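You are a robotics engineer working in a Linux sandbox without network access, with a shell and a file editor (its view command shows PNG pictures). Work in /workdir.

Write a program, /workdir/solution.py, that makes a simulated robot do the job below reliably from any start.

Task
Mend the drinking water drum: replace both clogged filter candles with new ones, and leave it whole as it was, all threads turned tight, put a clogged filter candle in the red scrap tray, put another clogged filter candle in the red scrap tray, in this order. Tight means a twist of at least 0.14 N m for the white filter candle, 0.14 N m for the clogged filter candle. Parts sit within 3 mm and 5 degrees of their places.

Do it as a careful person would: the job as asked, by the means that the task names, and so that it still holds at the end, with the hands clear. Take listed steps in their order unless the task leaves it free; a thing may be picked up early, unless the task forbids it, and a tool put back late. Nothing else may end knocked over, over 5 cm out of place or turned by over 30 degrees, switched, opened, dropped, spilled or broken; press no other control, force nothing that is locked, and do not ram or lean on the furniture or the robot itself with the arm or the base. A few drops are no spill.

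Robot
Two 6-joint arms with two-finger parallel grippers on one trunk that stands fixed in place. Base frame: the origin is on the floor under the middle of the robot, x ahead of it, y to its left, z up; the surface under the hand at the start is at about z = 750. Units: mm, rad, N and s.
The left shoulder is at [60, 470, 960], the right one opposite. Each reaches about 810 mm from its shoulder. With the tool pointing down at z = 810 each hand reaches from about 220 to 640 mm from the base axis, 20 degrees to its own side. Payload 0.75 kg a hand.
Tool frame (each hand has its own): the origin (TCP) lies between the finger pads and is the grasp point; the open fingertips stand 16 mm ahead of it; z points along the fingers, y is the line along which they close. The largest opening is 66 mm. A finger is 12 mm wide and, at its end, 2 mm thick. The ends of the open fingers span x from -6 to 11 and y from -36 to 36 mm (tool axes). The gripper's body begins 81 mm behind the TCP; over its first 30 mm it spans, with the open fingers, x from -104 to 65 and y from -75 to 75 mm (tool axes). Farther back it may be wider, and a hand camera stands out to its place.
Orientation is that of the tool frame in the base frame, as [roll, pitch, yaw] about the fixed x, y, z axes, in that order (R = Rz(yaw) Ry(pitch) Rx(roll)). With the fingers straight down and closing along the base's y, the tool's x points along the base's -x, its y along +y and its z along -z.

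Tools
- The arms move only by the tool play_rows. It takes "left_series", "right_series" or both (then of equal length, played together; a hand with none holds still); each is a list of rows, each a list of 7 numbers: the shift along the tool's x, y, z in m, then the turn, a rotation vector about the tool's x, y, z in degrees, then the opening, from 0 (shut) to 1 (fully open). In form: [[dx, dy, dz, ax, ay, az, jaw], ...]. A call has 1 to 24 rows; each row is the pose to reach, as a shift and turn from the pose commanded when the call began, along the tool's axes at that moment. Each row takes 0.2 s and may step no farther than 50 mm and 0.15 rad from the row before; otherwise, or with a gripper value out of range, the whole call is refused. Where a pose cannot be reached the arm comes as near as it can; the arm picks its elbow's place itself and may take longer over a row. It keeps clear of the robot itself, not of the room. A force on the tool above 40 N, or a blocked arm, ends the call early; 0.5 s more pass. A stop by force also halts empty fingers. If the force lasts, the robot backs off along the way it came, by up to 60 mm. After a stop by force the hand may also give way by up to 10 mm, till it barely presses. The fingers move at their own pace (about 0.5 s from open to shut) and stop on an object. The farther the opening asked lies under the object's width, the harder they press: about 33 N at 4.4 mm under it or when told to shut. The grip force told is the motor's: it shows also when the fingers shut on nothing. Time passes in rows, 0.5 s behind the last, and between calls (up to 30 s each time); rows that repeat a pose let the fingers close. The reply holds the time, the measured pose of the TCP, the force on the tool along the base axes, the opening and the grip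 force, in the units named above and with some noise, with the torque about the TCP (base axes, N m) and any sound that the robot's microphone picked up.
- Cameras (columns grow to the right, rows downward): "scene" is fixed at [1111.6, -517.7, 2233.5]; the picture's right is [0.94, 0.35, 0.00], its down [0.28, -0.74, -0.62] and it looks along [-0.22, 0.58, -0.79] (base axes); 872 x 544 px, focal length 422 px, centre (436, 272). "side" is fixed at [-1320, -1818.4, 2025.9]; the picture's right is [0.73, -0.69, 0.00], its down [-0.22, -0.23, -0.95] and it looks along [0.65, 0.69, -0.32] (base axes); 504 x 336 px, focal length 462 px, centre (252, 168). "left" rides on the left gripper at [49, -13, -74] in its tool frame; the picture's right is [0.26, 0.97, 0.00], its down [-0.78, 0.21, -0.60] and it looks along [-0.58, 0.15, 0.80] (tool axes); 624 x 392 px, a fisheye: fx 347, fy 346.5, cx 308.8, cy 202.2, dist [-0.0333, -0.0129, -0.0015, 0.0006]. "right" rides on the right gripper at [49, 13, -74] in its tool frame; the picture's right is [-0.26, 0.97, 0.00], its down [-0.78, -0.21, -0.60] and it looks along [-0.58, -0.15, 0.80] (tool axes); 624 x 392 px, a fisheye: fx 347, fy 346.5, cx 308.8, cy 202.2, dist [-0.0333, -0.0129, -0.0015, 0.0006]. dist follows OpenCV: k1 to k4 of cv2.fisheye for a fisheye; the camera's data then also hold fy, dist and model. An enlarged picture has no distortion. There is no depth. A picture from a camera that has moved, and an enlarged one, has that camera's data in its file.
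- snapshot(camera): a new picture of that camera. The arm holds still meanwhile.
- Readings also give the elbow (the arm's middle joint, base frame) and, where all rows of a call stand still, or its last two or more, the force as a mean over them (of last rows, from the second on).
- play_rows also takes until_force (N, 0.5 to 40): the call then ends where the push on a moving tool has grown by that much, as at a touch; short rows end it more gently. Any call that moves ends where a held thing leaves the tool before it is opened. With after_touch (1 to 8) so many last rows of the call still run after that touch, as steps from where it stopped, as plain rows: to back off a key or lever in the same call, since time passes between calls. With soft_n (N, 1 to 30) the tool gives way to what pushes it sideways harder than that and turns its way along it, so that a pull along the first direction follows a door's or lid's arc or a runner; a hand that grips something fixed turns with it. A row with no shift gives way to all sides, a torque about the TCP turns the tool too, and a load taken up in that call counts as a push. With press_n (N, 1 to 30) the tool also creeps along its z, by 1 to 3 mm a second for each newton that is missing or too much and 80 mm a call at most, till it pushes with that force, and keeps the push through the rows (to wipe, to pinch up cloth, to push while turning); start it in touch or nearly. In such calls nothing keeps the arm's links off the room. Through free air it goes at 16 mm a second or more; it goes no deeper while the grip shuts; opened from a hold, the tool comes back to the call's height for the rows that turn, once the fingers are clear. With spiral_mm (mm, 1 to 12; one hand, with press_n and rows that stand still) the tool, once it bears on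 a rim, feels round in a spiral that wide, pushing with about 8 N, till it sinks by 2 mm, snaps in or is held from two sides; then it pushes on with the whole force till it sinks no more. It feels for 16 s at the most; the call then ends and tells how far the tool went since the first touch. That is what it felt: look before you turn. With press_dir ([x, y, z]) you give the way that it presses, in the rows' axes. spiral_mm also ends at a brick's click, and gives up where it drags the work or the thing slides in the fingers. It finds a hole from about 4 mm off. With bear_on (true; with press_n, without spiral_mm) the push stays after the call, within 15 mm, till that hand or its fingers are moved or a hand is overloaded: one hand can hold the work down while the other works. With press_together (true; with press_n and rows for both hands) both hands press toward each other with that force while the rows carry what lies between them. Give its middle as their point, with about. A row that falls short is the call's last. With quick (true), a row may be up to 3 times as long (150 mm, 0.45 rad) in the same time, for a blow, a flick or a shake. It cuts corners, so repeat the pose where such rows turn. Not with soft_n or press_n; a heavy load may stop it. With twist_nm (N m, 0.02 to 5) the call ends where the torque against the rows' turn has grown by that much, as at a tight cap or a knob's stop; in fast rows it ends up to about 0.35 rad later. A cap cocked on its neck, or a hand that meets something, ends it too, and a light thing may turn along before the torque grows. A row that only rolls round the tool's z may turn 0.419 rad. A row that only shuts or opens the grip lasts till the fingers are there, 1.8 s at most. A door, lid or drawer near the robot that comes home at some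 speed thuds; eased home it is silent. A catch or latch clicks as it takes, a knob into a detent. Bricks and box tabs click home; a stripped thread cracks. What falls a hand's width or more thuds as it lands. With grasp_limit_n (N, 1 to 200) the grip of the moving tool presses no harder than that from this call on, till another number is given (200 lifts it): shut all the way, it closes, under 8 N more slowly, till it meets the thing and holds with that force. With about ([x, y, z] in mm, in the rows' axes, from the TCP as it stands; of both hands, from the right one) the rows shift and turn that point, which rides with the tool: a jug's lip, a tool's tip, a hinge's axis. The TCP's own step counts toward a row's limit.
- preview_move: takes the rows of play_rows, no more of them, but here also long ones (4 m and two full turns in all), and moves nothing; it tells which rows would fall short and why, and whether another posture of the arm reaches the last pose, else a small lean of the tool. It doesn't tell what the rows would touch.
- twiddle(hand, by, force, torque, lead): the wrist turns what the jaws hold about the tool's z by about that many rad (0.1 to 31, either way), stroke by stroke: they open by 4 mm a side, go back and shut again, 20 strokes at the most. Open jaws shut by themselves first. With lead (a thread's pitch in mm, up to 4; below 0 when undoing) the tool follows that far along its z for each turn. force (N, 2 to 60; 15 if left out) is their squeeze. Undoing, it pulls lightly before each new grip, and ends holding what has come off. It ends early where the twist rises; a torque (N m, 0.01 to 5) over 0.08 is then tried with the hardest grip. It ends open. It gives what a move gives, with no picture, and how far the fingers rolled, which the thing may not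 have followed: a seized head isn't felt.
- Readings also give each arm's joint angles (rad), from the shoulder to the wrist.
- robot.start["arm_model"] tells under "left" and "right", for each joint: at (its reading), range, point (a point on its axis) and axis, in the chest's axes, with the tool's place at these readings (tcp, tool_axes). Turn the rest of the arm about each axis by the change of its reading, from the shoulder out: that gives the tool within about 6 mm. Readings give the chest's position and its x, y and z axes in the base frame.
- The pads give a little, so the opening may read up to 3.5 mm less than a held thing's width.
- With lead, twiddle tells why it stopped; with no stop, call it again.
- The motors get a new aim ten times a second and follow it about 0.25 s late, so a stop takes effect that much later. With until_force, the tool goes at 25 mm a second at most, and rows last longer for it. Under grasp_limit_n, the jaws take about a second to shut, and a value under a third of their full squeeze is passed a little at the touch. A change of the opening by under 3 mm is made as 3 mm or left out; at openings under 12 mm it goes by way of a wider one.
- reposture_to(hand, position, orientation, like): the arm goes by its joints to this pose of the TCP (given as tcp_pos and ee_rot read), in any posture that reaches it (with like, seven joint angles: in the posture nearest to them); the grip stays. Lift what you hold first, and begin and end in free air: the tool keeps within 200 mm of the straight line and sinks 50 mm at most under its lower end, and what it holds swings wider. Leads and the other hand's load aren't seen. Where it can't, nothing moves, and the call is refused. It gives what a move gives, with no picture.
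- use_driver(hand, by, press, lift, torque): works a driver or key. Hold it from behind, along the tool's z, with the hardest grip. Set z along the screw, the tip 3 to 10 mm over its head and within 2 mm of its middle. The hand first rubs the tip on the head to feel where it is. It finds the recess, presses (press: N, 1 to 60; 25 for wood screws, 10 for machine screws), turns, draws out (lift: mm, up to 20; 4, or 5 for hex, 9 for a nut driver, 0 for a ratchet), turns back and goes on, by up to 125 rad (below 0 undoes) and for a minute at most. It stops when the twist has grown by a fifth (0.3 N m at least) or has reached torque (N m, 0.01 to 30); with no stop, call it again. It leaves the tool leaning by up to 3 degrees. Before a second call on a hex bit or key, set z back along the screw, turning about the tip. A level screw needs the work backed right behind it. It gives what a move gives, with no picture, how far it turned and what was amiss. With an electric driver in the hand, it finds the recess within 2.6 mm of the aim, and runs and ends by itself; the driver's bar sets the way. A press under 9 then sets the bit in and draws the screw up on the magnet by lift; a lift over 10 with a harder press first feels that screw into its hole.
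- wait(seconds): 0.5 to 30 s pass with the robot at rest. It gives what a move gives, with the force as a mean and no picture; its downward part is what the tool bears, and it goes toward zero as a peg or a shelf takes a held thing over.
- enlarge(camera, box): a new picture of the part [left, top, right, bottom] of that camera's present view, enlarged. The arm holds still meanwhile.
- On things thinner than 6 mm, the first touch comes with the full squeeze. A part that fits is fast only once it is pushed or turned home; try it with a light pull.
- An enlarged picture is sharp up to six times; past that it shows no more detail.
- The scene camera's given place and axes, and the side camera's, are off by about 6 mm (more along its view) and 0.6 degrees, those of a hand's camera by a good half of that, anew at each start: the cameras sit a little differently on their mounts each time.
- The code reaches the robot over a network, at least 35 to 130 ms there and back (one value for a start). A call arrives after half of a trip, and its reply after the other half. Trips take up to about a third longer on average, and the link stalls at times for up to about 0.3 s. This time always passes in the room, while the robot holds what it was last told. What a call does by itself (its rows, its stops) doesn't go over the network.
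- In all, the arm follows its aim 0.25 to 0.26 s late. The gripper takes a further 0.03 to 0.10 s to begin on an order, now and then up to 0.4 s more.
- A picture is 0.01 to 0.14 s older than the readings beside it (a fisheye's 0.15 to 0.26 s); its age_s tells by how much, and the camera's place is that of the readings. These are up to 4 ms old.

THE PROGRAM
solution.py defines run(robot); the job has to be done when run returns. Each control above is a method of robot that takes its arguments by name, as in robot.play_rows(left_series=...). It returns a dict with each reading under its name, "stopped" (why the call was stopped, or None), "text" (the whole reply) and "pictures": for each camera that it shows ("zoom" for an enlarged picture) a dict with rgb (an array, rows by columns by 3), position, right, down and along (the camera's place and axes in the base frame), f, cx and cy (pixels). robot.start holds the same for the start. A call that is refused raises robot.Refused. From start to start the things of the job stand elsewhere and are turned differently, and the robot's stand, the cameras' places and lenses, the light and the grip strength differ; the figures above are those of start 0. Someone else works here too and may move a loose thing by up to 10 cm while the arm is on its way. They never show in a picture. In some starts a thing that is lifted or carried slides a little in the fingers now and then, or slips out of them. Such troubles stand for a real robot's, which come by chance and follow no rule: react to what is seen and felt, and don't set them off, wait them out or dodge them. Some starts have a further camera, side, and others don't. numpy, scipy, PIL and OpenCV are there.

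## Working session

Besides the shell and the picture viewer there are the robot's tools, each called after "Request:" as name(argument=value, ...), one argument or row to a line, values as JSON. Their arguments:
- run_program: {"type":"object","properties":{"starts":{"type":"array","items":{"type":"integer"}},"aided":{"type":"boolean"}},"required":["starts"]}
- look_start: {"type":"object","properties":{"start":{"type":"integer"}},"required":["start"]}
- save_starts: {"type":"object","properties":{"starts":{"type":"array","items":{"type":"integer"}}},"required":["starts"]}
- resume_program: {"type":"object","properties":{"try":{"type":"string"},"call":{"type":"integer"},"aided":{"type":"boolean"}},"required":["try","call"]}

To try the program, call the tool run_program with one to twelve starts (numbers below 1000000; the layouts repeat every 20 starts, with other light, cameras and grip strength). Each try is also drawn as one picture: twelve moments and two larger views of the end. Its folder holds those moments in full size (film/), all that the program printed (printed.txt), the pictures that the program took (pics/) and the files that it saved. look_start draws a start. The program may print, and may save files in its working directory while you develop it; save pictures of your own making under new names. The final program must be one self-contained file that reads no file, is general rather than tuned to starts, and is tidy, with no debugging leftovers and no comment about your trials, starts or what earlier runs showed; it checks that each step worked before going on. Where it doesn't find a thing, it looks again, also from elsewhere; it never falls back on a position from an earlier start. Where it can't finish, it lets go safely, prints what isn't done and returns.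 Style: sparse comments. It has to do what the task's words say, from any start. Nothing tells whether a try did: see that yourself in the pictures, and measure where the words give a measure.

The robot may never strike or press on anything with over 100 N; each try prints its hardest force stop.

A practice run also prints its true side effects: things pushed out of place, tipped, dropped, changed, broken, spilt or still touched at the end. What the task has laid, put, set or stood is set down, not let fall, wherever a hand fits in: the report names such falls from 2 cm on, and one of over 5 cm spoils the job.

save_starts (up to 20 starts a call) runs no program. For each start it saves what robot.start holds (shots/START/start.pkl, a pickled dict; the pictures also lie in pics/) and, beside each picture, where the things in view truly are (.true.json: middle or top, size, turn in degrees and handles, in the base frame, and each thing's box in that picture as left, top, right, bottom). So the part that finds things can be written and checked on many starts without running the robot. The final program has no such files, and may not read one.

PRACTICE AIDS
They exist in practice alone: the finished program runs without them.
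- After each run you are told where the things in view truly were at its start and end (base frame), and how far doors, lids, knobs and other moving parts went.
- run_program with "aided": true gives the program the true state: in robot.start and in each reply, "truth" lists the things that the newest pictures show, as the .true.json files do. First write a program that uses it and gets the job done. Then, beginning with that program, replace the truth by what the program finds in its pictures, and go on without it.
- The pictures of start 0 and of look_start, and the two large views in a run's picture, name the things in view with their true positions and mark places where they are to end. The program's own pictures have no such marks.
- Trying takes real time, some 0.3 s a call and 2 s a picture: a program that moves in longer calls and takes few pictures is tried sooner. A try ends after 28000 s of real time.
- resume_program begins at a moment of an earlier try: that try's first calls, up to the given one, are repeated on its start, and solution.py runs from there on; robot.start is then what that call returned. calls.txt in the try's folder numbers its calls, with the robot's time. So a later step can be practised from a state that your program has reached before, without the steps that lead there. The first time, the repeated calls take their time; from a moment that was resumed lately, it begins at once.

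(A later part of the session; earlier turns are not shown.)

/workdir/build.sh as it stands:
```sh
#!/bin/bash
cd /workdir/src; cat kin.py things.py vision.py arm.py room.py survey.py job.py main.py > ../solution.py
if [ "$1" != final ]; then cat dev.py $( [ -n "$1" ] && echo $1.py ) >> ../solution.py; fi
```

```bash
cd /workdir; cat src/things.py src/vision.py
```

```text
BOARD = 759.0
PLAIN, BLUE, RED, KNOB, RIM = range(5)


def box_distance(points, low, high):
    d = np.maximum(low - points, points - high)
    return norm(np.maximum(d, 0), axis=1) + np.minimum(d.max(1), 0)


def tube_distance(points, inner, outer, height):
    return box_distance(np.c_[norm(points[:, :2], axis=1), points[:, 2]], (inner or -outer, 0), (outer, height))


def wedge(front, back, layers=2):
    """Layers of points between two rectangles, each given as x from, x to, y from, y to, and z."""
    def span(a, b):
        return np.linspace(a, b, int((b - a) / 8) + 2)

    return np.array([(x, y, z) for *sides, z in np.linspace(front, back, layers)
                     for x in span(*sides[:2]) for y in span(*sides[2:])])


def stroke(points, along, outward, tint):
    """Rows of an outline: a point, the step to the next one, the way outward and the tint inside."""
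    return np.c_[points, np.broadcast_to(along, points.shape), np.broadcast_to(outward, points.shape),
                 np.full(len(points), tint)]


def moved(T, outline):
    R = T[:3, :3].T
    return np.c_[apply(T, outline[:, :3]), outline[:, 3:6] @ R, outline[:, 6:9] @ R, outline[:, 9]]


def ring(z, r, tint=PLAIN, slope=(0, 1)):
    angles = np.linspace(0, 2 * np.pi, 240, endpoint=False)
    out = np.c_[np.cos(angles), np.sin(angles), 0 * angles]
    return stroke(r * out + z * Z, np.cross(Z, out) * r * angles[1], slope[0] * Z + slope[1] * out, tint)


def turned(profile, eye, tint=PLAIN):
    """The outline of a convex turned body with these corners (z, radius), as seen from the eye."""
    corners = np.array([(profile[0][0], 0), *profile, (profile[-1][0], 0)], float)
    normals = unit(np.diff(corners, axis=0)[:, ::-1] * (-1, 1))
    parts = []
    for k, ((z, r), end) in enumerate(zip(corners[1:-1], corners[2:])):
        rim = ring(z, r, tint, normals[k] + normals[k + 1])
        facing = [np.sum(ring(z, r, tint, n)[:, 6:9] * (eye - rim[:, :3]), axis=1) > 0 for n in normals[k:k + 2]]
        parts.append(rim[facing[0] != facing[1]])
        nz, nr = normals[k + 1]
        cosine = (r * nr - nz * (eye[2] - z)) / (nr * norm(eye[:2]) + 1e-9)
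        for sign in (1, -1) if abs(cosine) < 1 else ():
            out = heading(bearing(eye) + sign * np.arccos(cosine))
            line = np.linspace(r * out + z * Z, end[1] * out + end[0] * Z, int(norm(end - (z, r))) + 2)
            parts.append(stroke(line[1:], line[1] - line[0], nr * out + nz * Z, tint))
    return np.vstack(parts)


def behind(points, eye, low, high, radius):
    """Which points an upright cylinder hides."""
    d = eye - points
    a, b = np.sort(np.clip((np.array([[low], [high]]) - points[:, 2]) / (d[:, 2] + 1e-9), 0, 1), axis=0)
    t = np.clip(-np.sum(points[:, :2] * d[:, :2], axis=1) / (np.sum(d[:, :2] ** 2, axis=1) + 1e-9), a, b)
    return (b > a) & (norm(points[:, :2] + t[:, None] * d[:, :2], axis=1) < radius)


def loose(shift, turn, lift=None, spin=None):
    """A spread of so many mm and degrees; along and about the upright they may differ."""
    return np.diag([shift, shift, shift if lift is None else lift, *rad([turn, turn, turn if spin is None else spin])])


class Thing:
    """Its distance, hides and outline work in its own frame T."""

    LEVELS, SPREAD = [BOARD], loose(4, 0.5, 1.5, 2)

    def __init__(self, T):
        self.T, self.lost, self.fallen = T, True, False

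    @property
    def p(self):
        return self.T[:3, 3]

    @property
    def middle(self):
        return apply(self.T, self.MIDDLE)

    def hides(self, points, eye):
        return np.zeros(len(points), bool)

    def resting(self):
        """The nearest pose in which it stands level."""
        height = min(self.LEVELS, key=lambda z: abs(z - self.p[2]))
        return pose((*self.middle[:2], height), rot(bearing(self.T[:3, 0]) * Z))

    def guesses(self, view):
        steps = range(-210, 211, 70)
        return [pose((self.p[0] + x, self.p[1] + y, z), self.resting()[:3, :3])
                for x, y, z in itertools.product(steps, steps, self.LEVELS)]

    def admits(self, fit):
        return True


class Block(Thing):
    def __init__(self, T, low, high):
        self.T, self.lost, self.low, self.high = T, False, low, high

    def distance(self, points):
        return box_distance(points, self.low, self.high)


class Candle(Thing):
    """Its frame lies on its top, with z toward the stem."""

    LENGTH, GRIP, MIDDLE, SPREAD = 127.0, 45.0, 60.0 * Z, loose(3, 2)
    THREAD, PITCH = 8 * np.pi, 1.75
    BODY = [(0.5, 5.0), (2.5, 14.2), (8.4, 20.9), (17.4, 23.5), (101.5, 23.5)]
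    COLLAR = [(101.5, 25.9), (114.5, 25.9)]
    CORES = [(2.7, 9, 14.0), (8.6, 18, 20.7), (17.4, 101.5, 23.3), (102, 114, 25.4)]
    BALLS = np.array([(0, 0, 22, 24), (0, 0, 48, 24), (0, 0, 74, 24), (0, 0, 100, 25), (0, 0, 119, 8)])

    def __init__(self, new):
        super().__init__(np.eye(4))
        self.new, self.name = new, 'new candle' if new else 'clogged candle'
        self.undone = 0.0

    @staticmethod
    def at(middle, azimuth, lean):
        return backed(pose(middle, downward(azimuth, lean)), Candle.MIDDLE[2])

    def distance(self, points):
        return tube_distance(points - 15 * Z, 0, 9.5, self.LENGTH - 30) - 15

    def hides(self, points, eye):
        return np.any([behind(points, eye, *core) for core in self.CORES], axis=0)

    def outline(self, eye):
        body, foot = turned(self.BODY, eye), ring(*self.BODY[-1], BLUE, (-1, -0.01))
        return np.vstack([body[body[:, 2] < 100.5], foot, turned(self.COLLAR, eye, BLUE)])

    def resting(self):
        return self.T

    def guesses(self, view):
        """Poses with the collar at a blue patch: standing or lying, and after a fall also propped up or in the drum."""
        ways = [(24, 0), (24, 90)]
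        if self.fallen:
            ways += [(28, 65), (70, 115), (52, 0), (52, 20), (52, 40), (52, 65), (50, 90)]
        drums = [t for t in view.others if isinstance(t, Drum) and not t.lost]
        spots = [(p, lean) for height, lean in ways for p in view.blobs(BLUE, BOARD + height)
                 if all(drum.distance(apply(inv(drum.T), [p]))[0] > 8 for drum in drums)]
        return [self.T] * self.fallen + [backed(pose(p, downward(a, rad(lean))), 108) for p, lean in spots
                                         for a in rad(range(0, 360, 15) if lean else [0])]

    def has_colour(self, view, T):
        colours = view.sample(apply(T, np.outer(range(15, 80, 4), Z))[None])[0][0]
        red, _, blue = colours[np.argsort(-colours.sum(1))[:6]].mean(0) + 5
        return (np.log(red / blue) < 0.45) == self.new

    def admits(self, fit):
        rivals = [t.T for t in fit.view.others if isinstance(t, Candle) and t is not self and not t.lost]
        rivals += [t.T @ T for t in fit.view.others if isinstance(t, Drum) and not t.lost for _, T in t.parts()]
        return (self.has_colour(fit.view, fit.T) and fit.share(BLUE) > 0.3
                and all(norm(apply(T, self.MIDDLE) - apply(fit.T, self.MIDDLE)) > 35 for T in rivals))


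class Lid(Thing):
    name = 'lid'
    RADIUS, EDGE, GRIP, MIDDLE, LEVELS = 114.0, 11.2, 31.0, 10.0 * Z, [BOARD, BOARD + 150]
    SPREAD = loose(4, 1.5, 2, 2)
    HANDLE = [(31.9, 15.6), (42.4, 15.6), (43.9, 14.0)]
    BALLS = np.c_[ring(8, RADIUS - 8)[::10, :3], np.full(24, 8)]

    def distance(self, points):
        return np.minimum(tube_distance(points, 0, self.RADIUS, 22), tube_distance(points, 0, 16, 44))

    def hides(self, points, eye):
        return behind(points, eye, 0, self.EDGE - 1, self.RADIUS - 2) | behind(points, eye, 9, 20, 60)

    def outline(self, eye):
        return np.vstack([ring(self.EDGE, self.RADIUS), turned(self.HANDLE, eye, KNOB)])

    def admits(self, fit):
        return fit.share(KNOB) > 0.4


class Drum(Thing):
    name = 'drum'
    RADIUS, BORE, HEIGHT, FLOOR, GRIP, MIDDLE = 113.3, 108.5, 158.0, 26.0, Candle.GRIP, 158.0 * Z

    def __init__(self, T, candles):
        super().__init__(T)
        self.candles = list(candles)

    def seat(self, k):
        """The pose of the candle in a socket; for an empty one, of a candle that is screwed home."""
        candle = self.candles[k]
        rise = np.clip(candle.undone, 0, candle.THREAD) / (2 * np.pi) * candle.PITCH if candle else 0
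        return pose((100 * k - 50, 0, 153.5 + rise), downward(0))

    def parts(self):
        return [(candle, self.seat(k)) for k, candle in enumerate(self.candles) if candle]

    def distance(self, points, wall=RADIUS):
        return np.min([tube_distance(points, self.BORE, wall, self.HEIGHT),
                       tube_distance(points, 0, self.RADIUS, self.FLOOR),
                       *(candle.distance(apply(inv(T), points)) for candle, T in self.parts())], axis=0)

    def hides(self, points, eye):
        d = eye - points
        mouth = points + d * ((self.HEIGHT - points[:, 2]) / d[:, 2])[:, None]
        inside = norm(points[:, :2], axis=1) < self.BORE - 1
        hidden = np.where(inside, (points[:, 2] < self.HEIGHT) & (norm(mouth[:, :2], axis=1) > self.BORE - 1),
                          behind(points, eye, 0, self.HEIGHT - 0.5, self.RADIUS))
        for candle, T in self.parts():
            hidden |= candle.hides(apply(inv(T), points), apply(inv(T), eye))
        return hidden

    def outline(self, eye):
        candles = [moved(T, candle.outline(apply(inv(T), eye))) for candle, T in self.parts()]
        return np.vstack([ring(self.HEIGHT, self.RADIUS, RIM), ring(self.HEIGHT, self.BORE, RIM), *candles])

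    def guesses(self, view):
        places = view.scan(self, super().guesses(view))[:2]
        alike = all(self.candles) and self.candles[0].new == self.candles[1].new
        return [T @ pose(R=rot(a * Z)) for T in places for a in rad(np.arange(-84, 90 if alike else 276, 6))]

    def admits(self, fit):
        return fit.share(PLAIN) > 0.38 and all(candle.has_colour(fit.view, fit.T @ T) for candle, T in self.parts())


class Tray(Thing):
    name = 'red scrap tray'
    HALF, HEIGHT, FLOOR, MIDDLE = np.array([84.4, 108.3]), 55.0, 4.0, 55.0 * Z

    def distance(self, points):
        wall = abs(box_distance(points[:, :2], 2 - self.HALF, self.HALF - 2)) - 2
        return box_distance(np.c_[wall, points[:, 2]], (-200, -200), (0, self.HEIGHT))

    def outline(self, eye):
        parts = []
        for out in (X, Y, -X, -Y):
            along, side = np.cross(Z, out), out * np.r_[self.HALF, 0]
            half = abs(along[:2]) @ self.HALF - 22
            height, outward = (3, out - Z) if (eye - side) @ out > 0 else (self.HEIGHT, out + Z)
            parts.append(stroke(side + height * Z + np.outer(np.arange(-half, half), along), along, outward, RED))
        return np.vstack(parts)

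    def guesses(self, view):
        spots = view.blobs(RED, BOARD + 30)[:3]
        return super().guesses(view) + [pose(p - 30 * Z, rot(a * Z)) for p in spots for a in rad(range(-90, 90, 10))]


def camera_pose(picture):
    axes = np.c_[picture['right'], picture['down'], picture['along']]
    return pose(picture['position'], Rotation.from_matrix(axes).as_matrix())


class View:
    """A picture, the place that it was taken from, and what is in the way."""

    def __init__(self, picture, T, screens=(), others=()):
        self.lens, self.T, self.others = picture, T, others
        self.rgb = cv2.GaussianBlur(picture['rgb'].astype(np.float32), (0, 0), 0.9)
        self.open = np.pad(np.ones(np.subtract(self.rgb.shape[:2], 8), np.uint8), 4)
        for points in screens:
            cv2.fillConvexPoly(self.open, cv2.convexHull(self.pixels(points).astype(np.int32)), 0)

    @property
    def eye(self):
        return self.T[:3, 3]

    def bend(self, angle):
        """How far from the picture's centre a ray falls, in focal lengths."""
        if self.lens.get('model') != 'fisheye':
            return np.tan(np.minimum(angle, 1.5))
        return angle * np.polyval([*self.lens['dist'][::-1], 1], np.minimum(angle, 1.3) ** 2)

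    def pixels(self, points):
        p, lens = apply(inv(self.T), points), self.lens
        r = norm(p[..., :2], axis=-1, keepdims=True) + 1e-9
        spot = p[..., :2] / r * self.bend(np.arctan2(r, p[..., 2:]))
        return spot * (lens['f'], lens.get('fy', lens['f'])) + (lens['cx'], lens['cy'])

    def rays(self, pixels):
        lens, angles = self.lens, np.linspace(0, 1.3, 200)
        spot = (np.asarray(pixels, float) - (lens['cx'], lens['cy'])) / (lens['f'], lens.get('fy', lens['f']))
        angle = np.interp(norm(spot, axis=-1, keepdims=True), self.bend(angles), angles)
        return np.concatenate([unit(spot) * np.sin(angle), np.cos(angle)], axis=-1) @ self.T[:3, :3].T

    def sample(self, points):
        """The colours at a grid of points, and which of them are in sight."""
        at = self.pixels(points).astype(np.float32)
        return (cv2.remap(self.rgb, at, None, cv2.INTER_LINEAR, borderMode=cv2.BORDER_REPLICATE),
                cv2.remap(self.open, at, None, cv2.INTER_NEAREST) > 0)

    def spot(self, pixel, height):
        ray = self.rays(pixel)
        return self.eye + ray * (height - self.eye[2]) / min(ray[2], -0.1)

    def blobs(self, tint, height):
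        """Where the largest patches of a tint lie, if they are at this height."""
        mask = (tinted(self.rgb, tint) > 0.5) * self.open
        _, _, stats, centres = cv2.connectedComponentsWithStats(cv2.dilate(mask, np.ones((7, 7))))
        return [self.spot(centres[k], height) for k in np.argsort(-stats[:, 4])[:8] if k and stats[k, 4] > 90]

    def outline(self, thing, T, whole=False):
        """Evenly spread points of a thing's outline in sight, a pixel's step outward at each, and the tints."""
        eye = apply(inv(T), self.eye)
        rows = thing.outline(eye)
        rows = moved(T, rows[~thing.hides(rows[:, :3], eye)])
        for other in () if whole else self.others:
            if other is not thing and not other.lost:
                back = inv(other.T)
                rows = rows[~other.hides(apply(back, rows[:, :3]), apply(back, self.eye))]
        ray = rows[:, :3] - self.eye
        pixel = norm(ray, axis=1, keepdims=True) / self.lens['f']
        across = np.cross(rows[:, 3:6], unit(ray)) / pixel
        keep = np.diff(np.floor(np.cumsum(norm(across, axis=1)) / 5), prepend=0) > 0
        keep &= whole | self.sample(np.r_[rows[:, :3], [self.eye]][None])[1][0, :-1]
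        across = unit(across) * np.sign(np.sum(across * rows[:, 6:9], axis=1, keepdims=True)) * pixel
        return rows[keep, :3], across[keep], rows[keep, 9]

    def edges(self, points, steps, tints, reach):
        """How clear an edge there is at each pixel across an outline, and its exact place."""
        s = np.arange(-reach - 3, reach + 4)
        aside = unit(np.cross(steps, points - self.eye)) * norm(steps, axis=1, keepdims=True)
        lines = points[:, None] + s[:, None] * steps[:, None]
        (a, _), (b, seen), (c, _) = (self.sample(lines + k * aside[:, None]) for k in (-1.5, 0, 1.5))
        line = (a + b + c) / 3
        slope = norm(line[:, 4:-2] - line[:, 2:-4], axis=2)
        skew = norm(a - c, axis=2)[:, 3:-3] * 2 / 3
        contrast = np.maximum(slope - skew, 0) / (line[:, 3:-3].mean(2) + 70)
        clear = contrast ** 2 / (contrast ** 2 + 0.06 ** 2) * seen[:, 3:-3]
        for tint in (BLUE, RED):
            shade = tinted(line, tint)
            rise = np.maximum(shade[:, 1:-5], shade[:, :-6]) - np.minimum(shade[:, 5:-1], shade[:, 6:])
            clear[tints == tint] *= np.clip(0.3 + rise * 1.5, 0.3, 1)[tints == tint]
        before, after = np.roll(slope, 1, axis=1), np.roll(slope, -1, axis=1)
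        clear[(slope <= before) | (slope < after)] = 0
        clear[:, [0, -1]] = 0
        return clear, s[3:-3] + np.clip((before - after) / (2 * (before + after - 2 * slope) - 1e-6), -0.5, 0.5)

    def match(self, thing, T, spread):
        """Fits a thing's outline near a pose; the columns of spread are its likely errors."""
        middle = pose(thing.MIDDLE)
        prior, x, fit = T @ middle, np.zeros(spread.shape[1]), Fit(self, thing, T)
        for widths in ((5, 3, 2, 1.3), (3, 2, 1.3), (1.3, 1)):
            points, steps, tints = self.outline(thing, fit.T)
            if len(points) < 12:
                return Fit(self, thing, T)
            normals = steps / np.sum(steps ** 2, axis=1, keepdims=True)
            J = np.c_[normals, np.cross(points - apply(fit.T, thing.MIDDLE), normals)]
            A, rows = J @ spread, np.arange(len(points))
            reach = int(np.clip(3 * norm(A, axis=1).max(), 10, 70)) if widths[0] == 5 else 12
            clear, place = self.edges(points, steps, tints, reach)
            tries = np.random.default_rng(0).normal(size=(2000 if widths[0] == 5 else 1, len(x))) * 1.3
            tries[0] = 0
            for width in widths:
                mass, pull = gaussian_filter1d([clear, clear * place], width, mode='constant') * width * 2.5
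                for _ in range(3):
                    at = np.clip(np.rint(tries @ A.T).astype(int) + reach, 0, 2 * reach)
                    score = np.minimum(mass[rows, at], 1).sum(1) - np.sum((x + tries) ** 2, axis=1)
                    best = np.argsort(-score)[:60]
                    m, p = mass[rows, at[best]] + 1e-9, pull[rows, at[best]]
                    weight = m / (m + 0.3) / 2
                    H = (A.T * weight[:, None]) @ A + np.eye(len(x))
                    tries = np.linalg.solve(H, ((weight * p / m) @ A - x)[..., None])[..., 0]
            x = x + tries[0]
            glare = self.sample(points[:, None] + [[-3], [0], [3]] * steps[:, None])[0].min((1, 2)) > 243
            marks = np.c_[np.minimum(m[0] * 1.2, 1), 1 - 0.6 * glare, tints]
            fit = Fit(self, thing, nudged(prior, spread @ x) @ inv(middle), J.T * weight[0] @ J, marks)
        return fit

    def track(self, thing, T, spread):
        """A fit near a pose, or farther off where that is clearly better."""
        fit = self.match(thing, T, spread)
        if fit.support < 0.72:
            far = self.match(thing, self.match(thing, T, 3 * spread).T, spread)
            if far.support > fit.support + 0.08:
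                return far
        return fit

    def scan(self, thing, guesses, radius=40):
        """The likeliest poses of a thing within a level shift of some guesses."""
        slopes = cv2.Sobel(self.rgb, -1, 1, 0) + 1j * cv2.Sobel(self.rgb, -1, 0, 1)
        faint = 0.2 * (self.rgb.mean(2) + 70)
        grain = np.sum(slopes ** 2, 2) / (np.sum(abs(slopes) ** 2, 2) + faint ** 2) * self.open
        grain = cv2.GaussianBlur(np.dstack([grain.real, grain.imag]).astype(np.float32), (0, 0), 2.5)
        found = []
        for T in guesses:
            points, steps, _ = self.outline(thing, T, whole=True)
            if len(points) < 12:
                continue
            points, steps = (v[::len(points) // 50 + 1] for v in (points, steps))
            across = (self.pixels(points + steps) - self.pixels(points)) @ (1, 1j)
            step = max(norm(steps, axis=1).mean() * 4, radius / 20)
            line = np.arange(-radius, radius + step, step)
            shifts = np.array(list(itertools.product(line, line, [0])))
            seen = cv2.remap(grain, self.pixels(points + shifts[:, None]).astype(np.float32), None, cv2.INTER_LINEAR)
            score = np.mean((seen @ (1, 1j) * np.exp(-2j * np.angle(across))).real, axis=1)
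            found.append((score.max(), shifted(T, shifts[score.argmax()])))
        best = []
        for _, T in sorted(found, key=lambda f: -f[0]):
            if len(best) < 8 and all(norm(gap(T, B) * [1, 1, 0.3, 60, 60, 60]) > 15 for B in best):
                best.append(T)
        return best

    def find(self, thing, guesses, radius=40):
        """The best fit of a thing around some guesses, or None."""
        fits = [self.match(thing, T, loose(6, 3)) for T in self.scan(thing, guesses, radius)]
        fits = [fit for fit in fits if fit.sure and thing.admits(fit)]
        return max(fits, key=lambda fit: fit.hits.sum() * fit.support, default=None)


class Fit:
    """A thing's pose in a view, with marks for its outline's points: the edge found, the edge due, the tint."""

    def __init__(self, view, thing, T, information=np.zeros((6, 6)), marks=np.zeros((0, 3))):
        self.view, self.thing, self.T, self.information = view, thing, T, information
        self.hits, self.due, self.tints = marks.T
        self.support = self.hits.sum() / (self.due.sum() + 8)
        self.sure = self.support > 0.5

    def share(self, tint):
        return self.hits[self.tints == tint].sum() / (self.due[self.tints == tint].sum() + 2)


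def tinted(rgb, tint):
    """How surely colours are of a tint, from 0 to 1."""
    r, g, b = np.moveaxis(np.log(rgb + 25), -1, 0)
    if tint == BLUE:
        return np.clip((b - r - 0.15) / 0.3, 0, 1)
    return np.clip((r - g - 1.5 * np.maximum(g - b, 0) - 0.15) / 0.3, 0, 1)
```

```bash
cd /workdir; ./build.sh; cd w; (timeout 500 python3 fake.py 3 > /tmp/f3.txt 2>&1 &) ; timeout 500 python3 fake.py 10 > /tmp/f10.txt 2>&1; sleep 5; tail -5 /tmp/f3.txt /tmp/f10.txt; grep -c . fake_3.txt fake_10.txt; grep -E '!!|END|Traceback' fake_3.txt fake_10.txt
```

```text
fake_3.txt:747
fake_10.txt:756
fake_3.txt:END t 846.0 real 46 cpu 46
fake_10.txt:END t 836.8 real 44 cpu 44tail: option used in invalid context -- 5
```

```bash
cd /workdir; cat w/t75.py; ls; ls runs 2>/dev/null | tail -5; df -h . | tail -1; du -sh /workdir
```

```text
from r import *
for name in sys.argv[1:]:
    R=Run(name); J=furnish(R); J.park=lambda arm:None
    firsts=[e['n'] for i,e in enumerate(R.LOG) if 'lay_aside' in e['who'] and 'take_out' in R.LOG[i-1]['who']]
    for n in firsts[:2]:
        R.state(n); arm=J.left; c=arm.held
        if c is None: continue
        J.right.raw=J.PARKED.copy(); out=[]
        for roll in (0,180):
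            for slant in (70,90,110,130,150):
                arm.hold=inv(backed(J.grip(94,slant,0,roll),8))
                try:
                    q,place,pivot=J.way_down(arm,J.lane()); a=rotvec(pivot)[1]
                    # can the right hand take it from there?
                    arm.held=None; T0=c.T; c.T=place; lraw=arm.raw; arm.raw=J.PARKED.copy()
                    J.close_on=lambda *a:1/0
                    try: J.pick_up(J.right,c)
                    except ZeroDivisionError: ok=''
                    except OutOfReach: ok='!R'
                    arm.held=c; c.T=T0; arm.raw=lraw
                    tn=bearing(place[:3,2])-J.right.azimuth(place[:3,3]); out.append((f'{a:+.2f}' if abs(a)>.01 else '0')+ok+f'({tn:.1f})')
                except OutOfReach: out.append('XX')
            out.append('|')
        print(name,n,J.drum.p[:2].round(),' '.join(f'{o:13}' for o in out),flush=True)
build.sh
old
pics
runs
shots
solution.py
src
start0
w
025_start74
025_start75
025_start77
025_start78
025_start79
/dev/vda        252G   15G   67G  19% /
14G	/workdir
```

Request:
run_program(
  starts=[100,101,102,103,104,105,106,107,108,109,110,111],
  aided=false,
)

```text
start 100: the program ran to its end; ended at 1082 s after 646 calls; force stops 0; side effects: none; picture: runs/026_start100/film.png
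truly, at the start (base frame, mm): drum lid middle [430.0, 250.0, 930.0], turned -90.0 degrees; white filter candle middle [335.0, -195.0, 826.0], turned -90.0 degrees; white filter candle middle [335.0, -285.0, 826.0], turned -90.0 degrees; scrap top [473.0, -235.0, 763.0], turned -90.0 degrees; filter drum middle [430.0, 250.0, 838.0], turned -90.0 degrees; red scrap tray middle [473.0, -235.0, 786.0], turned -90.0 degrees; filter board middle [565.0, 50.0, 762.0], turned -90.0 degrees
truly, at the end (base frame, mm): drum lid middle [425.0, 248.0, 930.0], turned -92.0 degrees; white filter candle middle [420.0, 197.0, 849.0], turned 7.0 degrees; clogged filter candle middle [474.0, -192.0, 787.0], turned 99.0 degrees; clogged filter candle middle [464.0, -280.0, 787.0], turned -87.0 degrees; scrap top [473.0, -235.0, 763.0], turned -90.0 degrees
Done.

start 101: the program ran to its end; ended at 1082 s after 648 calls; force stops 0; side effects: none; picture: runs/026_start101/film.png
truly, at the start (base frame, mm): drum lid middle [430.0, 150.0, 930.0], turned -90.0 degrees; white filter candle middle [335.0, -295.0, 826.0], turned -90.0 degrees; white filter candle middle [335.0, -385.0, 826.0], turned -90.0 degrees; scrap top [473.0, -335.0, 763.0], turned -90.0 degrees; filter drum middle [430.0, 150.0, 838.0], turned -90.0 degrees; red scrap tray middle [473.0, -335.0, 786.0], turned -90.0 degrees; filter board middle [565.0, -50.0, 762.0], turned -90.0 degrees
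truly, at the end (base frame, mm): drum lid middle [426.0, 160.0, 930.0], turned -94.0 degrees; white filter candle middle [429.0, 210.0, 849.0], turned 133.0 degrees; white filter candle middle [420.0, 111.0, 849.0], turned 15.0 degrees; clogged filter candle middle [473.0, -295.0, 787.0], turned 93.0 degrees; clogged filter candle middle [475.0, -376.0, 787.0], turned -99.0 degrees; scrap top [474.0, -334.0, 763.0], turned -90.0 degrees
Done.

start 102: the program ran to its end; ended at 1038 s after 644 calls; force stops 0; side effects: none; picture: runs/026_start102/film.png
truly, at the start (base frame, mm): drum lid middle [530.0, 250.0, 930.0], turned -90.0 degrees; white filter candle middle [435.0, -195.0, 826.0], turned -90.0 degrees; white filter candle middle [435.0, -285.0, 826.0], turned -90.0 degrees; scrap top [573.0, -235.0, 763.0], turned -90.0 degrees; red scrap tray middle [573.0, -235.0, 786.0], turned -90.0 degrees
truly, at the end (base frame, mm): drum lid middle [521.0, 259.0, 930.0], turned -92.0 degrees; white filter candle middle [521.0, 309.0, 849.0], turned 115.0 degrees; white filter candle middle [518.0, 209.0, 849.0], turned 59.0 degrees; clogged filter candle middle [582.0, -193.0, 787.0], turned 109.0 degrees; clogged filter candle middle [584.0, -282.0, 787.0], turned 86.0 degrees; scrap top [575.0, -235.0, 763.0], turned -90.0 degrees
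Done.

start 103: the program ran to its end; ended at 1109 s after 675 calls; force stops 0; side effects: none; picture: runs/026_start103/film.png
truly, at the start (base frame, mm): drum lid middle [430.0, 150.0, 930.0], turned -90.0 degrees; white filter candle middle [335.0, -295.0, 826.0], turned -90.0 degrees; white filter candle middle [335.0, -385.0, 826.0], turned -90.0 degrees; scrap top [473.0, -335.0, 763.0], turned -90.0 degrees; red scrap tray middle [473.0, -335.0, 786.0], turned -90.0 degrees; filter board middle [565.0, -50.0, 762.0], turned -90.0 degrees
truly, at the end (base frame, mm): drum lid middle [425.0, 158.0, 930.0], turned -87.0 degrees; white filter candle middle [423.0, 210.0, 849.0], turned 65.0 degrees; white filter candle middle [424.0, 110.0, 849.0], turned 19.0 degrees; clogged filter candle middle [476.0, -291.0, 787.0], turned 97.0 degrees; clogged filter candle middle [478.0, -378.0, 787.0], turned 80.0 degrees; scrap top [479.0, -332.0, 763.0], turned -90.0 degrees
Done.

start 104: the program ran to its end; ended at 910 s after 501 calls; force stops 0; side effects: wf new0 is still touched; picture: runs/026_start104/film.png
truly, at the start (base frame, mm): drum lid middle [430.0, 250.0, 930.0], turned -90.0 degrees; white filter candle middle [335.0, -195.0, 826.0], turned -90.0 degrees; white filter candle middle [335.0, -285.0, 826.0], turned -90.0 degrees; scrap top [473.0, -235.0, 763.0], turned -90.0 degrees; red scrap tray middle [473.0, -235.0, 786.0], turned -90.0 degrees; filter drum middle [430.0, 250.0, 838.0], turned -90.0 degrees; filter board middle [565.0, 50.0, 762.0], turned -90.0 degrees
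truly, at the end (base frame, mm): drum lid middle [625.0, 410.0, 780.0], turned -90.0 degrees; white filter candle middle [345.0, -90.0, 912.0], turned 67.0 degrees; white filter candle middle [429.0, 209.0, 849.0], turned 2.0 degrees; clogged filter candle middle [451.0, -41.0, 783.0], turned 144.0 degrees; clogged filter candle middle [405.0, 50.0, 784.0], turned 147.0 degrees; scrap top [483.0, -256.0, 763.0], turned -89.0 degrees; filter board middle [565.0, 50.0, 762.0], turned -90.0 degrees; red scrap tray middle [483.0, -256.0, 786.0], turned -89.0 degrees; filter drum middle [429.0, 259.0, 838.0], turned -90.0 degrees; filter leaflet middle [746.0, 44.0, 892.0], turned -90.0 degrees
Trouble: the new candle was not seen at its place.
Trouble: the new candle was not seen at its place.
Trouble: the new candle has moved.
Trouble: the right hand has no place for the new candle.
Trouble: the right hand has no place for the new candle.
Trouble: the right hand has no place for the new candle.
Trouble: the right hand has no place for the new candle.
Trouble: the right hand has no place for the new candle.
Trouble: the right hand has no place for the new candle.
e 1703, in attempt
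    step(*arguments)
    ~~~~^^^^^^^^^^^^
  File "solution.py", line 1812, in logged
    if DEV['troubles']>DEV.get('most',9): raise RuntimeError('too many troubles')
                                          ^^^^^^^^^^^^^^^^^^^^^^^^^^^^^^^^^^^^^^^
RuntimeError: too many troubles

start 105: the program ran to its end; ended at 1058 s after 651 calls; force stops 0; side effects: none; picture: runs/026_start105/film.png
truly, at the start (base frame, mm): drum lid middle [480.0, 350.0, 930.0], turned -90.0 degrees; white filter candle middle [385.0, -95.0, 826.0], turned -90.0 degrees; white filter candle middle [385.0, -185.0, 826.0], turned -90.0 degrees; scrap top [523.0, -135.0, 763.0], turned -90.0 degrees; red scrap tray middle [523.0, -135.0, 786.0], turned -90.0 degrees; filter drum middle [480.0, 350.0, 838.0], turned -90.0 degrees
truly, at the end (base frame, mm): drum lid middle [457.0, 354.0, 930.0], turned -91.0 degrees; white filter candle middle [456.0, 405.0, 849.0], turned 117.0 degrees; white filter candle middle [456.0, 305.0, 849.0], turned 118.0 degrees; clogged filter candle middle [532.0, -172.0, 787.0], turned -111.0 degrees; clogged filter candle middle [535.0, -96.0, 787.0], turned -88.0 degrees; scrap top [526.0, -136.0, 763.0], turned -90.0 degrees
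Done.

start 106: the program ran to its end; ended at 1108 s after 626 calls; force stops 0; side effects: none; picture: runs/026_start106/film.png
truly, at the start (base frame, mm): drum lid middle [430.0, 200.0, 930.0], turned -90.0 degrees; white filter candle middle [335.0, -245.0, 826.0], turned -90.0 degrees; white filter candle middle [335.0, -335.0, 826.0], turned -90.0 degrees; scrap top [473.0, -285.0, 763.0], turned -90.0 degrees; filter drum middle [430.0, 200.0, 838.0], turned -90.0 degrees; red scrap tray middle [473.0, -285.0, 786.0], turned -90.0 degrees; filter board middle [565.0, 0.0, 762.0], turned -90.0 degrees
truly, at the end (base frame, mm): drum lid middle [421.0, 192.0, 930.0], turned -89.0 degrees; white filter candle middle [419.0, 243.0, 849.0], turned 66.0 degrees; white filter candle middle [419.0, 143.0, 849.0], turned 27.0 degrees; clogged filter candle middle [472.0, -239.0, 788.0], turned -91.0 degrees; clogged filter candle middle [476.0, -325.0, 787.0], turned 81.0 degrees; scrap top [475.0, -283.0, 763.0], turned -90.0 degrees
Done.

start 107: the program ran to its end; ended at 1109 s after 664 calls; force stops 0; side effects: none; picture: runs/026_start107/film.png
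truly, at the start (base frame, mm): drum lid middle [430.0, 350.0, 930.0], turned -90.0 degrees; white filter candle middle [335.0, -95.0, 826.0], turned -90.0 degrees; white filter candle middle [335.0, -185.0, 826.0], turned -90.0 degrees; scrap top [473.0, -135.0, 763.0], turned -90.0 degrees; filter drum middle [430.0, 350.0, 838.0], turned -90.0 degrees; red scrap tray middle [473.0, -135.0, 786.0], turned -90.0 degrees; filter board middle [565.0, 150.0, 762.0], turned -90.0 degrees
truly, at the end (base frame, mm): drum lid middle [419.0, 353.0, 930.0], turned -90.0 degrees; white filter candle middle [420.0, 401.0, 849.0], turned 89.0 degrees; white filter candle middle [421.0, 301.0, 849.0], turned 21.0 degrees; clogged filter candle middle [479.0, -175.0, 787.0], turned -111.0 degrees; clogged filter candle middle [484.0, -89.0, 787.0], turned 86.0 degrees; scrap top [474.0, -134.0, 763.0], turned -90.0 degrees
Done.

start 108: the program ran to its end; ended at 1259 s after 739 calls; force stops 0; side effects: none; picture: runs/026_start108/film.png
truly, at the start (base frame, mm): drum lid middle [480.0, 350.0, 930.0], turned -90.0 degrees; white filter candle middle [385.0, -95.0, 826.0], turned -90.0 degrees; white filter candle middle [385.0, -185.0, 826.0], turned -90.0 degrees; scrap top [523.0, -135.0, 763.0], turned -90.0 degrees; red scrap tray middle [523.0, -135.0, 786.0], turned -90.0 degrees; filter drum middle [480.0, 350.0, 838.0], turned -90.0 degrees
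truly, at the end (base frame, mm): drum lid middle [480.0, 351.0, 930.0], turned -93.0 degrees; white filter candle middle [479.0, 401.0, 849.0], turned -87.0 degrees; white filter candle middle [477.0, 301.0, 849.0], turned 25.0 degrees; clogged filter candle middle [531.0, -179.0, 787.0], turned -103.0 degrees; clogged filter candle middle [536.0, -90.0, 787.0], turned 109.0 degrees; scrap top [526.0, -135.0, 763.0], turned -89.0 degrees
Trouble: the lid slipped out of the left hand.
Trouble: the lid slipped out of the left hand.
Trouble: the clogged candle slipped out of the right hand.
Trouble: the clogged candle has moved.
Done.

start 109: the program ran to its end; ended at 1022 s after 623 calls; force stops 0; side effects: none; picture: runs/026_start109/film.png
truly, at the start (base frame, mm): drum lid middle [430.0, 250.0, 930.0], turned -90.0 degrees; white filter candle middle [335.0, -195.0, 826.0], turned -90.0 degrees; white filter candle middle [335.0, -285.0, 826.0], turned -90.0 degrees; scrap top [473.0, -235.0, 763.0], turned -90.0 degrees; filter drum middle [430.0, 250.0, 838.0], turned -90.0 degrees; red scrap tray middle [473.0, -235.0, 786.0], turned -90.0 degrees; filter board middle [565.0, 50.0, 762.0], turned -90.0 degrees
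truly, at the end (base frame, mm): drum lid middle [415.0, 263.0, 930.0], turned -91.0 degrees; white filter candle middle [415.0, 313.0, 849.0], turned 145.0 degrees; white filter candle middle [413.0, 213.0, 849.0], turned -2.0 degrees; clogged filter candle middle [475.0, -195.0, 787.0], turned 98.0 degrees; clogged filter candle middle [467.0, -275.0, 787.0], turned -99.0 degrees; scrap top [475.0, -234.0, 763.0], turned -90.0 degrees
Done.

start 110: the program ran to its end; ended at 548 s after 242 calls; force stops 1, the hardest at 40 N; side effects: wf new1 is still touched; picture: runs/026_start110/film.png
truly, at the start (base frame, mm): drum lid middle [530.0, 150.0, 930.0], turned -90.0 degrees; white filter candle middle [435.0, -295.0, 826.0], turned -90.0 degrees; white filter candle middle [435.0, -385.0, 826.0], turned -90.0 degrees; scrap top [573.0, -335.0, 763.0], turned -90.0 degrees; red scrap tray middle [573.0, -335.0, 786.0], turned -90.0 degrees
truly, at the end (base frame, mm): drum lid middle [703.0, 330.0, 780.0], turned -91.0 degrees; white filter candle middle [435.0, -295.0, 826.0], turned -90.0 degrees; white filter candle middle [408.0, -402.0, 996.0], turned -69.0 degrees; clogged filter candle middle [499.0, 229.0, 849.0], turned -92.0 degrees; clogged filter candle middle [517.0, -46.0, 783.0], turned -49.0 degrees; scrap top [573.0, -335.0, 763.0], turned -90.0 degrees; red scrap tray middle [573.0, -335.0, 786.0], turned -90.0 degrees
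Trouble: the right hand has no place for the new candle.
Trouble: the right hand has no place for the new candle.
Trouble: the right hand has no place for the new candle.
Trouble: the right hand has no place for the new candle.
Trouble: the right hand has no place for the new candle.
Trouble: the right hand has no place for the new candle.
Trouble: the right hand has no place for the new candle.
Trouble: the right hand has no place for the new candle.
Trouble: the right hand has no place for the new candle.
e 1703, in attempt
    step(*arguments)
    ~~~~^^^^^^^^^^^^
  File "solution.py", line 1812, in logged
    if DEV['troubles']>DEV.get('most',9): raise RuntimeError('too many troubles')
                                          ^^^^^^^^^^^^^^^^^^^^^^^^^^^^^^^^^^^^^^^
RuntimeError: too many troubles

start 111: the program ran to its end; ended at 1047 s after 651 calls; force stops 0; side effects: none; picture: runs/026_start111/film.png
truly, at the start (base frame, mm): drum lid middle [480.0, 200.0, 930.0], turned -90.0 degrees; white filter candle middle [385.0, -245.0, 826.0], turned -90.0 degrees; white filter candle middle [385.0, -335.0, 826.0], turned -90.0 degrees; scrap top [523.0, -285.0, 763.0], turned -90.0 degrees; red scrap tray middle [523.0, -285.0, 786.0], turned -90.0 degrees; filter board middle [615.0, 0.0, 762.0], turned -90.0 degrees
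truly, at the end (base frame, mm): drum lid middle [483.0, 215.0, 930.0], turned -88.0 degrees; white filter candle middle [483.0, 266.0, 849.0], turned 50.0 degrees; white filter candle middle [483.0, 166.0, 849.0], turned 21.0 degrees; clogged filter candle middle [524.0, -243.0, 787.0], turned 97.0 degrees; clogged filter candle middle [525.0, -332.0, 787.0], turned 85.0 degrees; scrap top [524.0, -285.0, 763.0], turned -90.0 degrees
Trouble: the new candle was not seen at its place.
Done.
```

```bash
cd /workdir; cp -r src old/src_ctx10a; cat w/t.sh w/l.sh; cd w; ./t.sh 026_start110 14 220 | head -90
```

```text
#!/bin/bash
# t.sh RUN before : context of troubles
grep -v "SNAP" ../runs/$1/log.txt | sed 's/stops so far: [0-9]*, the hardest at [0-9]* N//' | cut -c1-${3:-200} | grep -B${2:-6} "TROUBLE"
#!/bin/bash
# l.sh RUN from to : log between calls
awk -v a=$2 -v b=$3 '/^#/{n=substr($1,2)+0} n>=a && n<=b' ../runs/$1/log.txt | sed 's/stops so far: [0-9]*, the hardest at [0-9]* N//' | cut -c1-${4:-220}
#206 t373.6 close_on.go r 19 [447.1, -233.0, 1036.7] q [0.25 0.   1.93 1.04 0.87 0.14] F [13.6, 4.9, 0.0] tw -0.09 w 66.0 
#207 t378.4 close_on.go r 21 [397.7, -420.4, 1000.9] q [-0.26 -0.29  2.7   2.11  0.91  0.26] F [11.6, -2.4, -3.2] tw -0.07 w 66.0 
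#208 t381.1 close_on.go r 11 [387.4, -416.0, 862.4] q [-0.26  0.17  2.69  2.09  0.91  0.27] F [-8.1, 3.1, 4.8] tw 0.03 w 66.0 
     track new0 0.91/122 [ 438.3 -386.3  828. ] tilt 0.5 moved [0.8 0.2 1. ] 
#210 t382.6 close_on.move r 4 [407.0, -401.9, 844.5] q [-0.17  0.27  2.63  2.24  0.92  0.18] F [-7.6, 0.2, 7.2] tw -0.01 w 66.0 
     track new0 0.90/145 [ 437.8 -386.4  827.8] tilt 0.5 moved [-0.5 -0.1 -0.2] 
#212 t384.5 close_on.move r 6 [436.7, -377.0, 819.5] q [-0.04  0.41  2.52  2.38  0.9   0.14] F [-8.6, 1.6, 5.8] tw 0.02 w 66.0 
#213 t385.5 close_on.move r 2 [437.0, -377.8, 820.1] q [-0.05  0.41  2.52  2.35  0.91  0.19] F [-4.5, 2.9, -5.0] tw 0.04 w 66.0 
#214 t386.4 close_on.move r 2 [437.9, -378.3, 820.6] q [-0.05  0.41  2.52  2.35  0.91  0.17] F [6.7, -0.4, -10.2] tw 0.04 w 66.0 
#215 t387.6 close_on.grip r 2 [437.8, -378.2, 820.9] q [-0.05  0.41  2.52  2.35  0.91  0.16] F [6.6, -0.9, -3.6] tw -0.01 w 45.5 
#216 t390.1 pick_up.move r 7 [434.9, -377.8, 877.5] q [-0.05  0.16  2.53  2.17  0.74  0.43] F [-2.6, -1.5, -11.4] tw 0.05 w 36.5 
     track new0 0.13/117 [ 433.8 -388.3  883.7] tilt 0.8 moved [-2.8 -1.6 -1.9] UNSURE
     find new0 0.72/57 [ 408.2 -406.4  862.3] tilt 25.4
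     track new0 0.78/56 [ 410.6 -405.8  862.5] tilt 24.8 moved [ 0.9  0.7 -1.2] 
!! TROUBLE the right hand has no place for the new candle ['fit', 'put_in', 'fetch', 'fetch', 'lay', 'way_down']
#219 t408.9 recover.move r 3 [435.4, -377.5, 893.3] q [-0.05  0.1   2.52  2.1   0.71  0.52] F [-2.4, -1.0, -11.3] tw 0.08 w 36.5 
== fit [0] try 1 t408.9
     track new0 0.82/57 [ 410.9 -405.2  875.4] tilt 24.5 moved [ 0.7  0.5 -1.7] 
     track new0 0.83/57 [ 411.3 -404.9  874.4] tilt 24.5 moved [ 0.2  0.3 -1. ] 
!! TROUBLE the right hand has no place for the new candle ['fit', 'put_in', 'fetch', 'fetch', 'lay', 'way_down']
#222 t422.2 recover.move r 3 [434.9, -377.3, 908.1] q [-0.05  0.04  2.52  2.03  0.67  0.61] F [-1.8, -0.2, -12.3] tw 0.06 w 36.5 
== fit [0] try 2 t422.2
     track new0 0.82/57 [ 411.  -404.5  888.4] tilt 24.4 moved [ 0.2  0.3 -0.8] 
     track new0 0.83/54 [ 411.3 -404.3  887.9] tilt 24.5 moved [ 0.2  0.2 -0.6] 
!! TROUBLE the right hand has no place for the new candle ['fit', 'put_in', 'fetch', 'fetch', 'lay', 'way_down']
#225 t438.1 recover.move r 3 [434.4, -377.1, 922.7] q [-0.05 -0.02  2.5   1.95  0.65  0.7 ] F [-2.0, -1.0, -11.3] tw 0.02 w 36.5 
== fit [0] try 3 t438.1
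     track new0 0.83/56 [ 410.7 -404.1  902.6] tilt 24.4 moved [ 0.1  0.1 -0.4] 
     track new0 0.82/56 [ 411.  -404.   902.4] tilt 24.4 moved [ 0.2  0.1 -0.3] 
!! TROUBLE the right hand has no place for the new candle ['fit', 'put_in', 'fetch', 'fetch', 'lay', 'way_down']
#228 t455.2 recover.move r 3 [433.9, -376.8, 937.8] q [-0.05 -0.07  2.49  1.85  0.62  0.81] F [-1.2, -1.4, -11.3] tw -0.0 w 36.5 
== fit [0] try 4 t455.2
     track new0 0.84/57 [ 410.7 -404.1  917.6] tilt 24.3 moved [-0.1  0.1 -0.1] 
     track new0 0.83/54 [ 410.9 -404.   917.6] tilt 24.3 moved [ 0.   0.1 -0.2] 
!! TROUBLE the right hand has no place for the new candle ['fit', 'put_in', 'fetch', 'fetch', 'lay', 'way_down']
#231 t473.1 recover.move r 3 [434.0, -377.6, 953.3] q [-0.05 -0.12  2.47  1.76  0.6   0.93] F [-1.2, -2.1, -11.0] tw 0.05 w 36.5 
== fit [0] try 5 t473.1
     track new0 0.82/57 [ 411.3 -404.5  933.4] tilt 24.3 moved [-0.2  0.   0. ] 
     track new0 0.83/56 [ 411.4 -404.5  933.6] tilt 24.3 moved [-0. -0. -0.] 
!! TROUBLE the right hand has no place for the new candle ['fit', 'put_in', 'fetch', 'fetch', 'lay', 'way_down']
#234 t491.8 recover.move r 3 [434.4, -377.0, 970.0] q [-0.05 -0.16  2.44  1.65  0.6   1.05] F [1.0, 0.8, -11.4] tw 0.03 w 36.5 
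== fit [0] try 6 t491.8
     track new0 0.81/54 [ 411.7 -403.7  950. ] tilt 24.3 moved [-0.  -0.   0.1] 
     track new0 0.81/56 [ 411.8 -403.7  950.3] tilt 24.3 moved [0. 0. 0.] 
!! TROUBLE the right hand has no place for the new candle ['fit', 'put_in', 'fetch', 'fetch', 'lay', 'way_down']
#237 t511.0 recover.move r 3 [434.3, -377.6, 985.0] q [-0.05 -0.21  2.42  1.54  0.59  1.17] F [0.4, 0.8, -9.8] tw 0.06 w 36.5 
== lay_aside ['new0'] try 0 t511.0
     track new0 0.82/56 [ 412.5 -404.4  966.2] tilt 24.0 moved [ 0.2 -0.1 -0.1] 
!! TROUBLE the right hand has no place for the new candle ['lay_aside', 'lay', 'way_down']
#239 t529.4 recover.move r 3 [433.9, -377.7, 1000.5] q [-0.05 -0.24  2.39  1.45  0.59  1.28] F [0.4, 0.7, -10.5] tw 0.08 w 36.5 
== lay_aside ['new0'] try 1 t529.4
     track new0 0.83/55 [ 412.2 -404.   982.2] tilt 24.0 moved [ 0.1 -0.2  0.2] 
!! TROUBLE the right hand has no place for the new candle ['lay_aside', 'lay', 'way_down']
#241 t547.7 recover.move r 3 [432.3, -378.1, 1015.8] q [-0.05 -0.28  2.36  1.35  0.6   1.4 ] F [0.0, -0.2, -10.9] tw 0.05 w 36.5 
== lay_aside ['new0'] try 2 t547.7
     track new0 0.82/55 [ 410.7 -404.3  998.1] tilt 23.8 moved [-0.1 -0.2  0.4] 
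!! TROUBLE the right hand has no place for the new candle ['lay_aside', 'lay', 'way_down']
```

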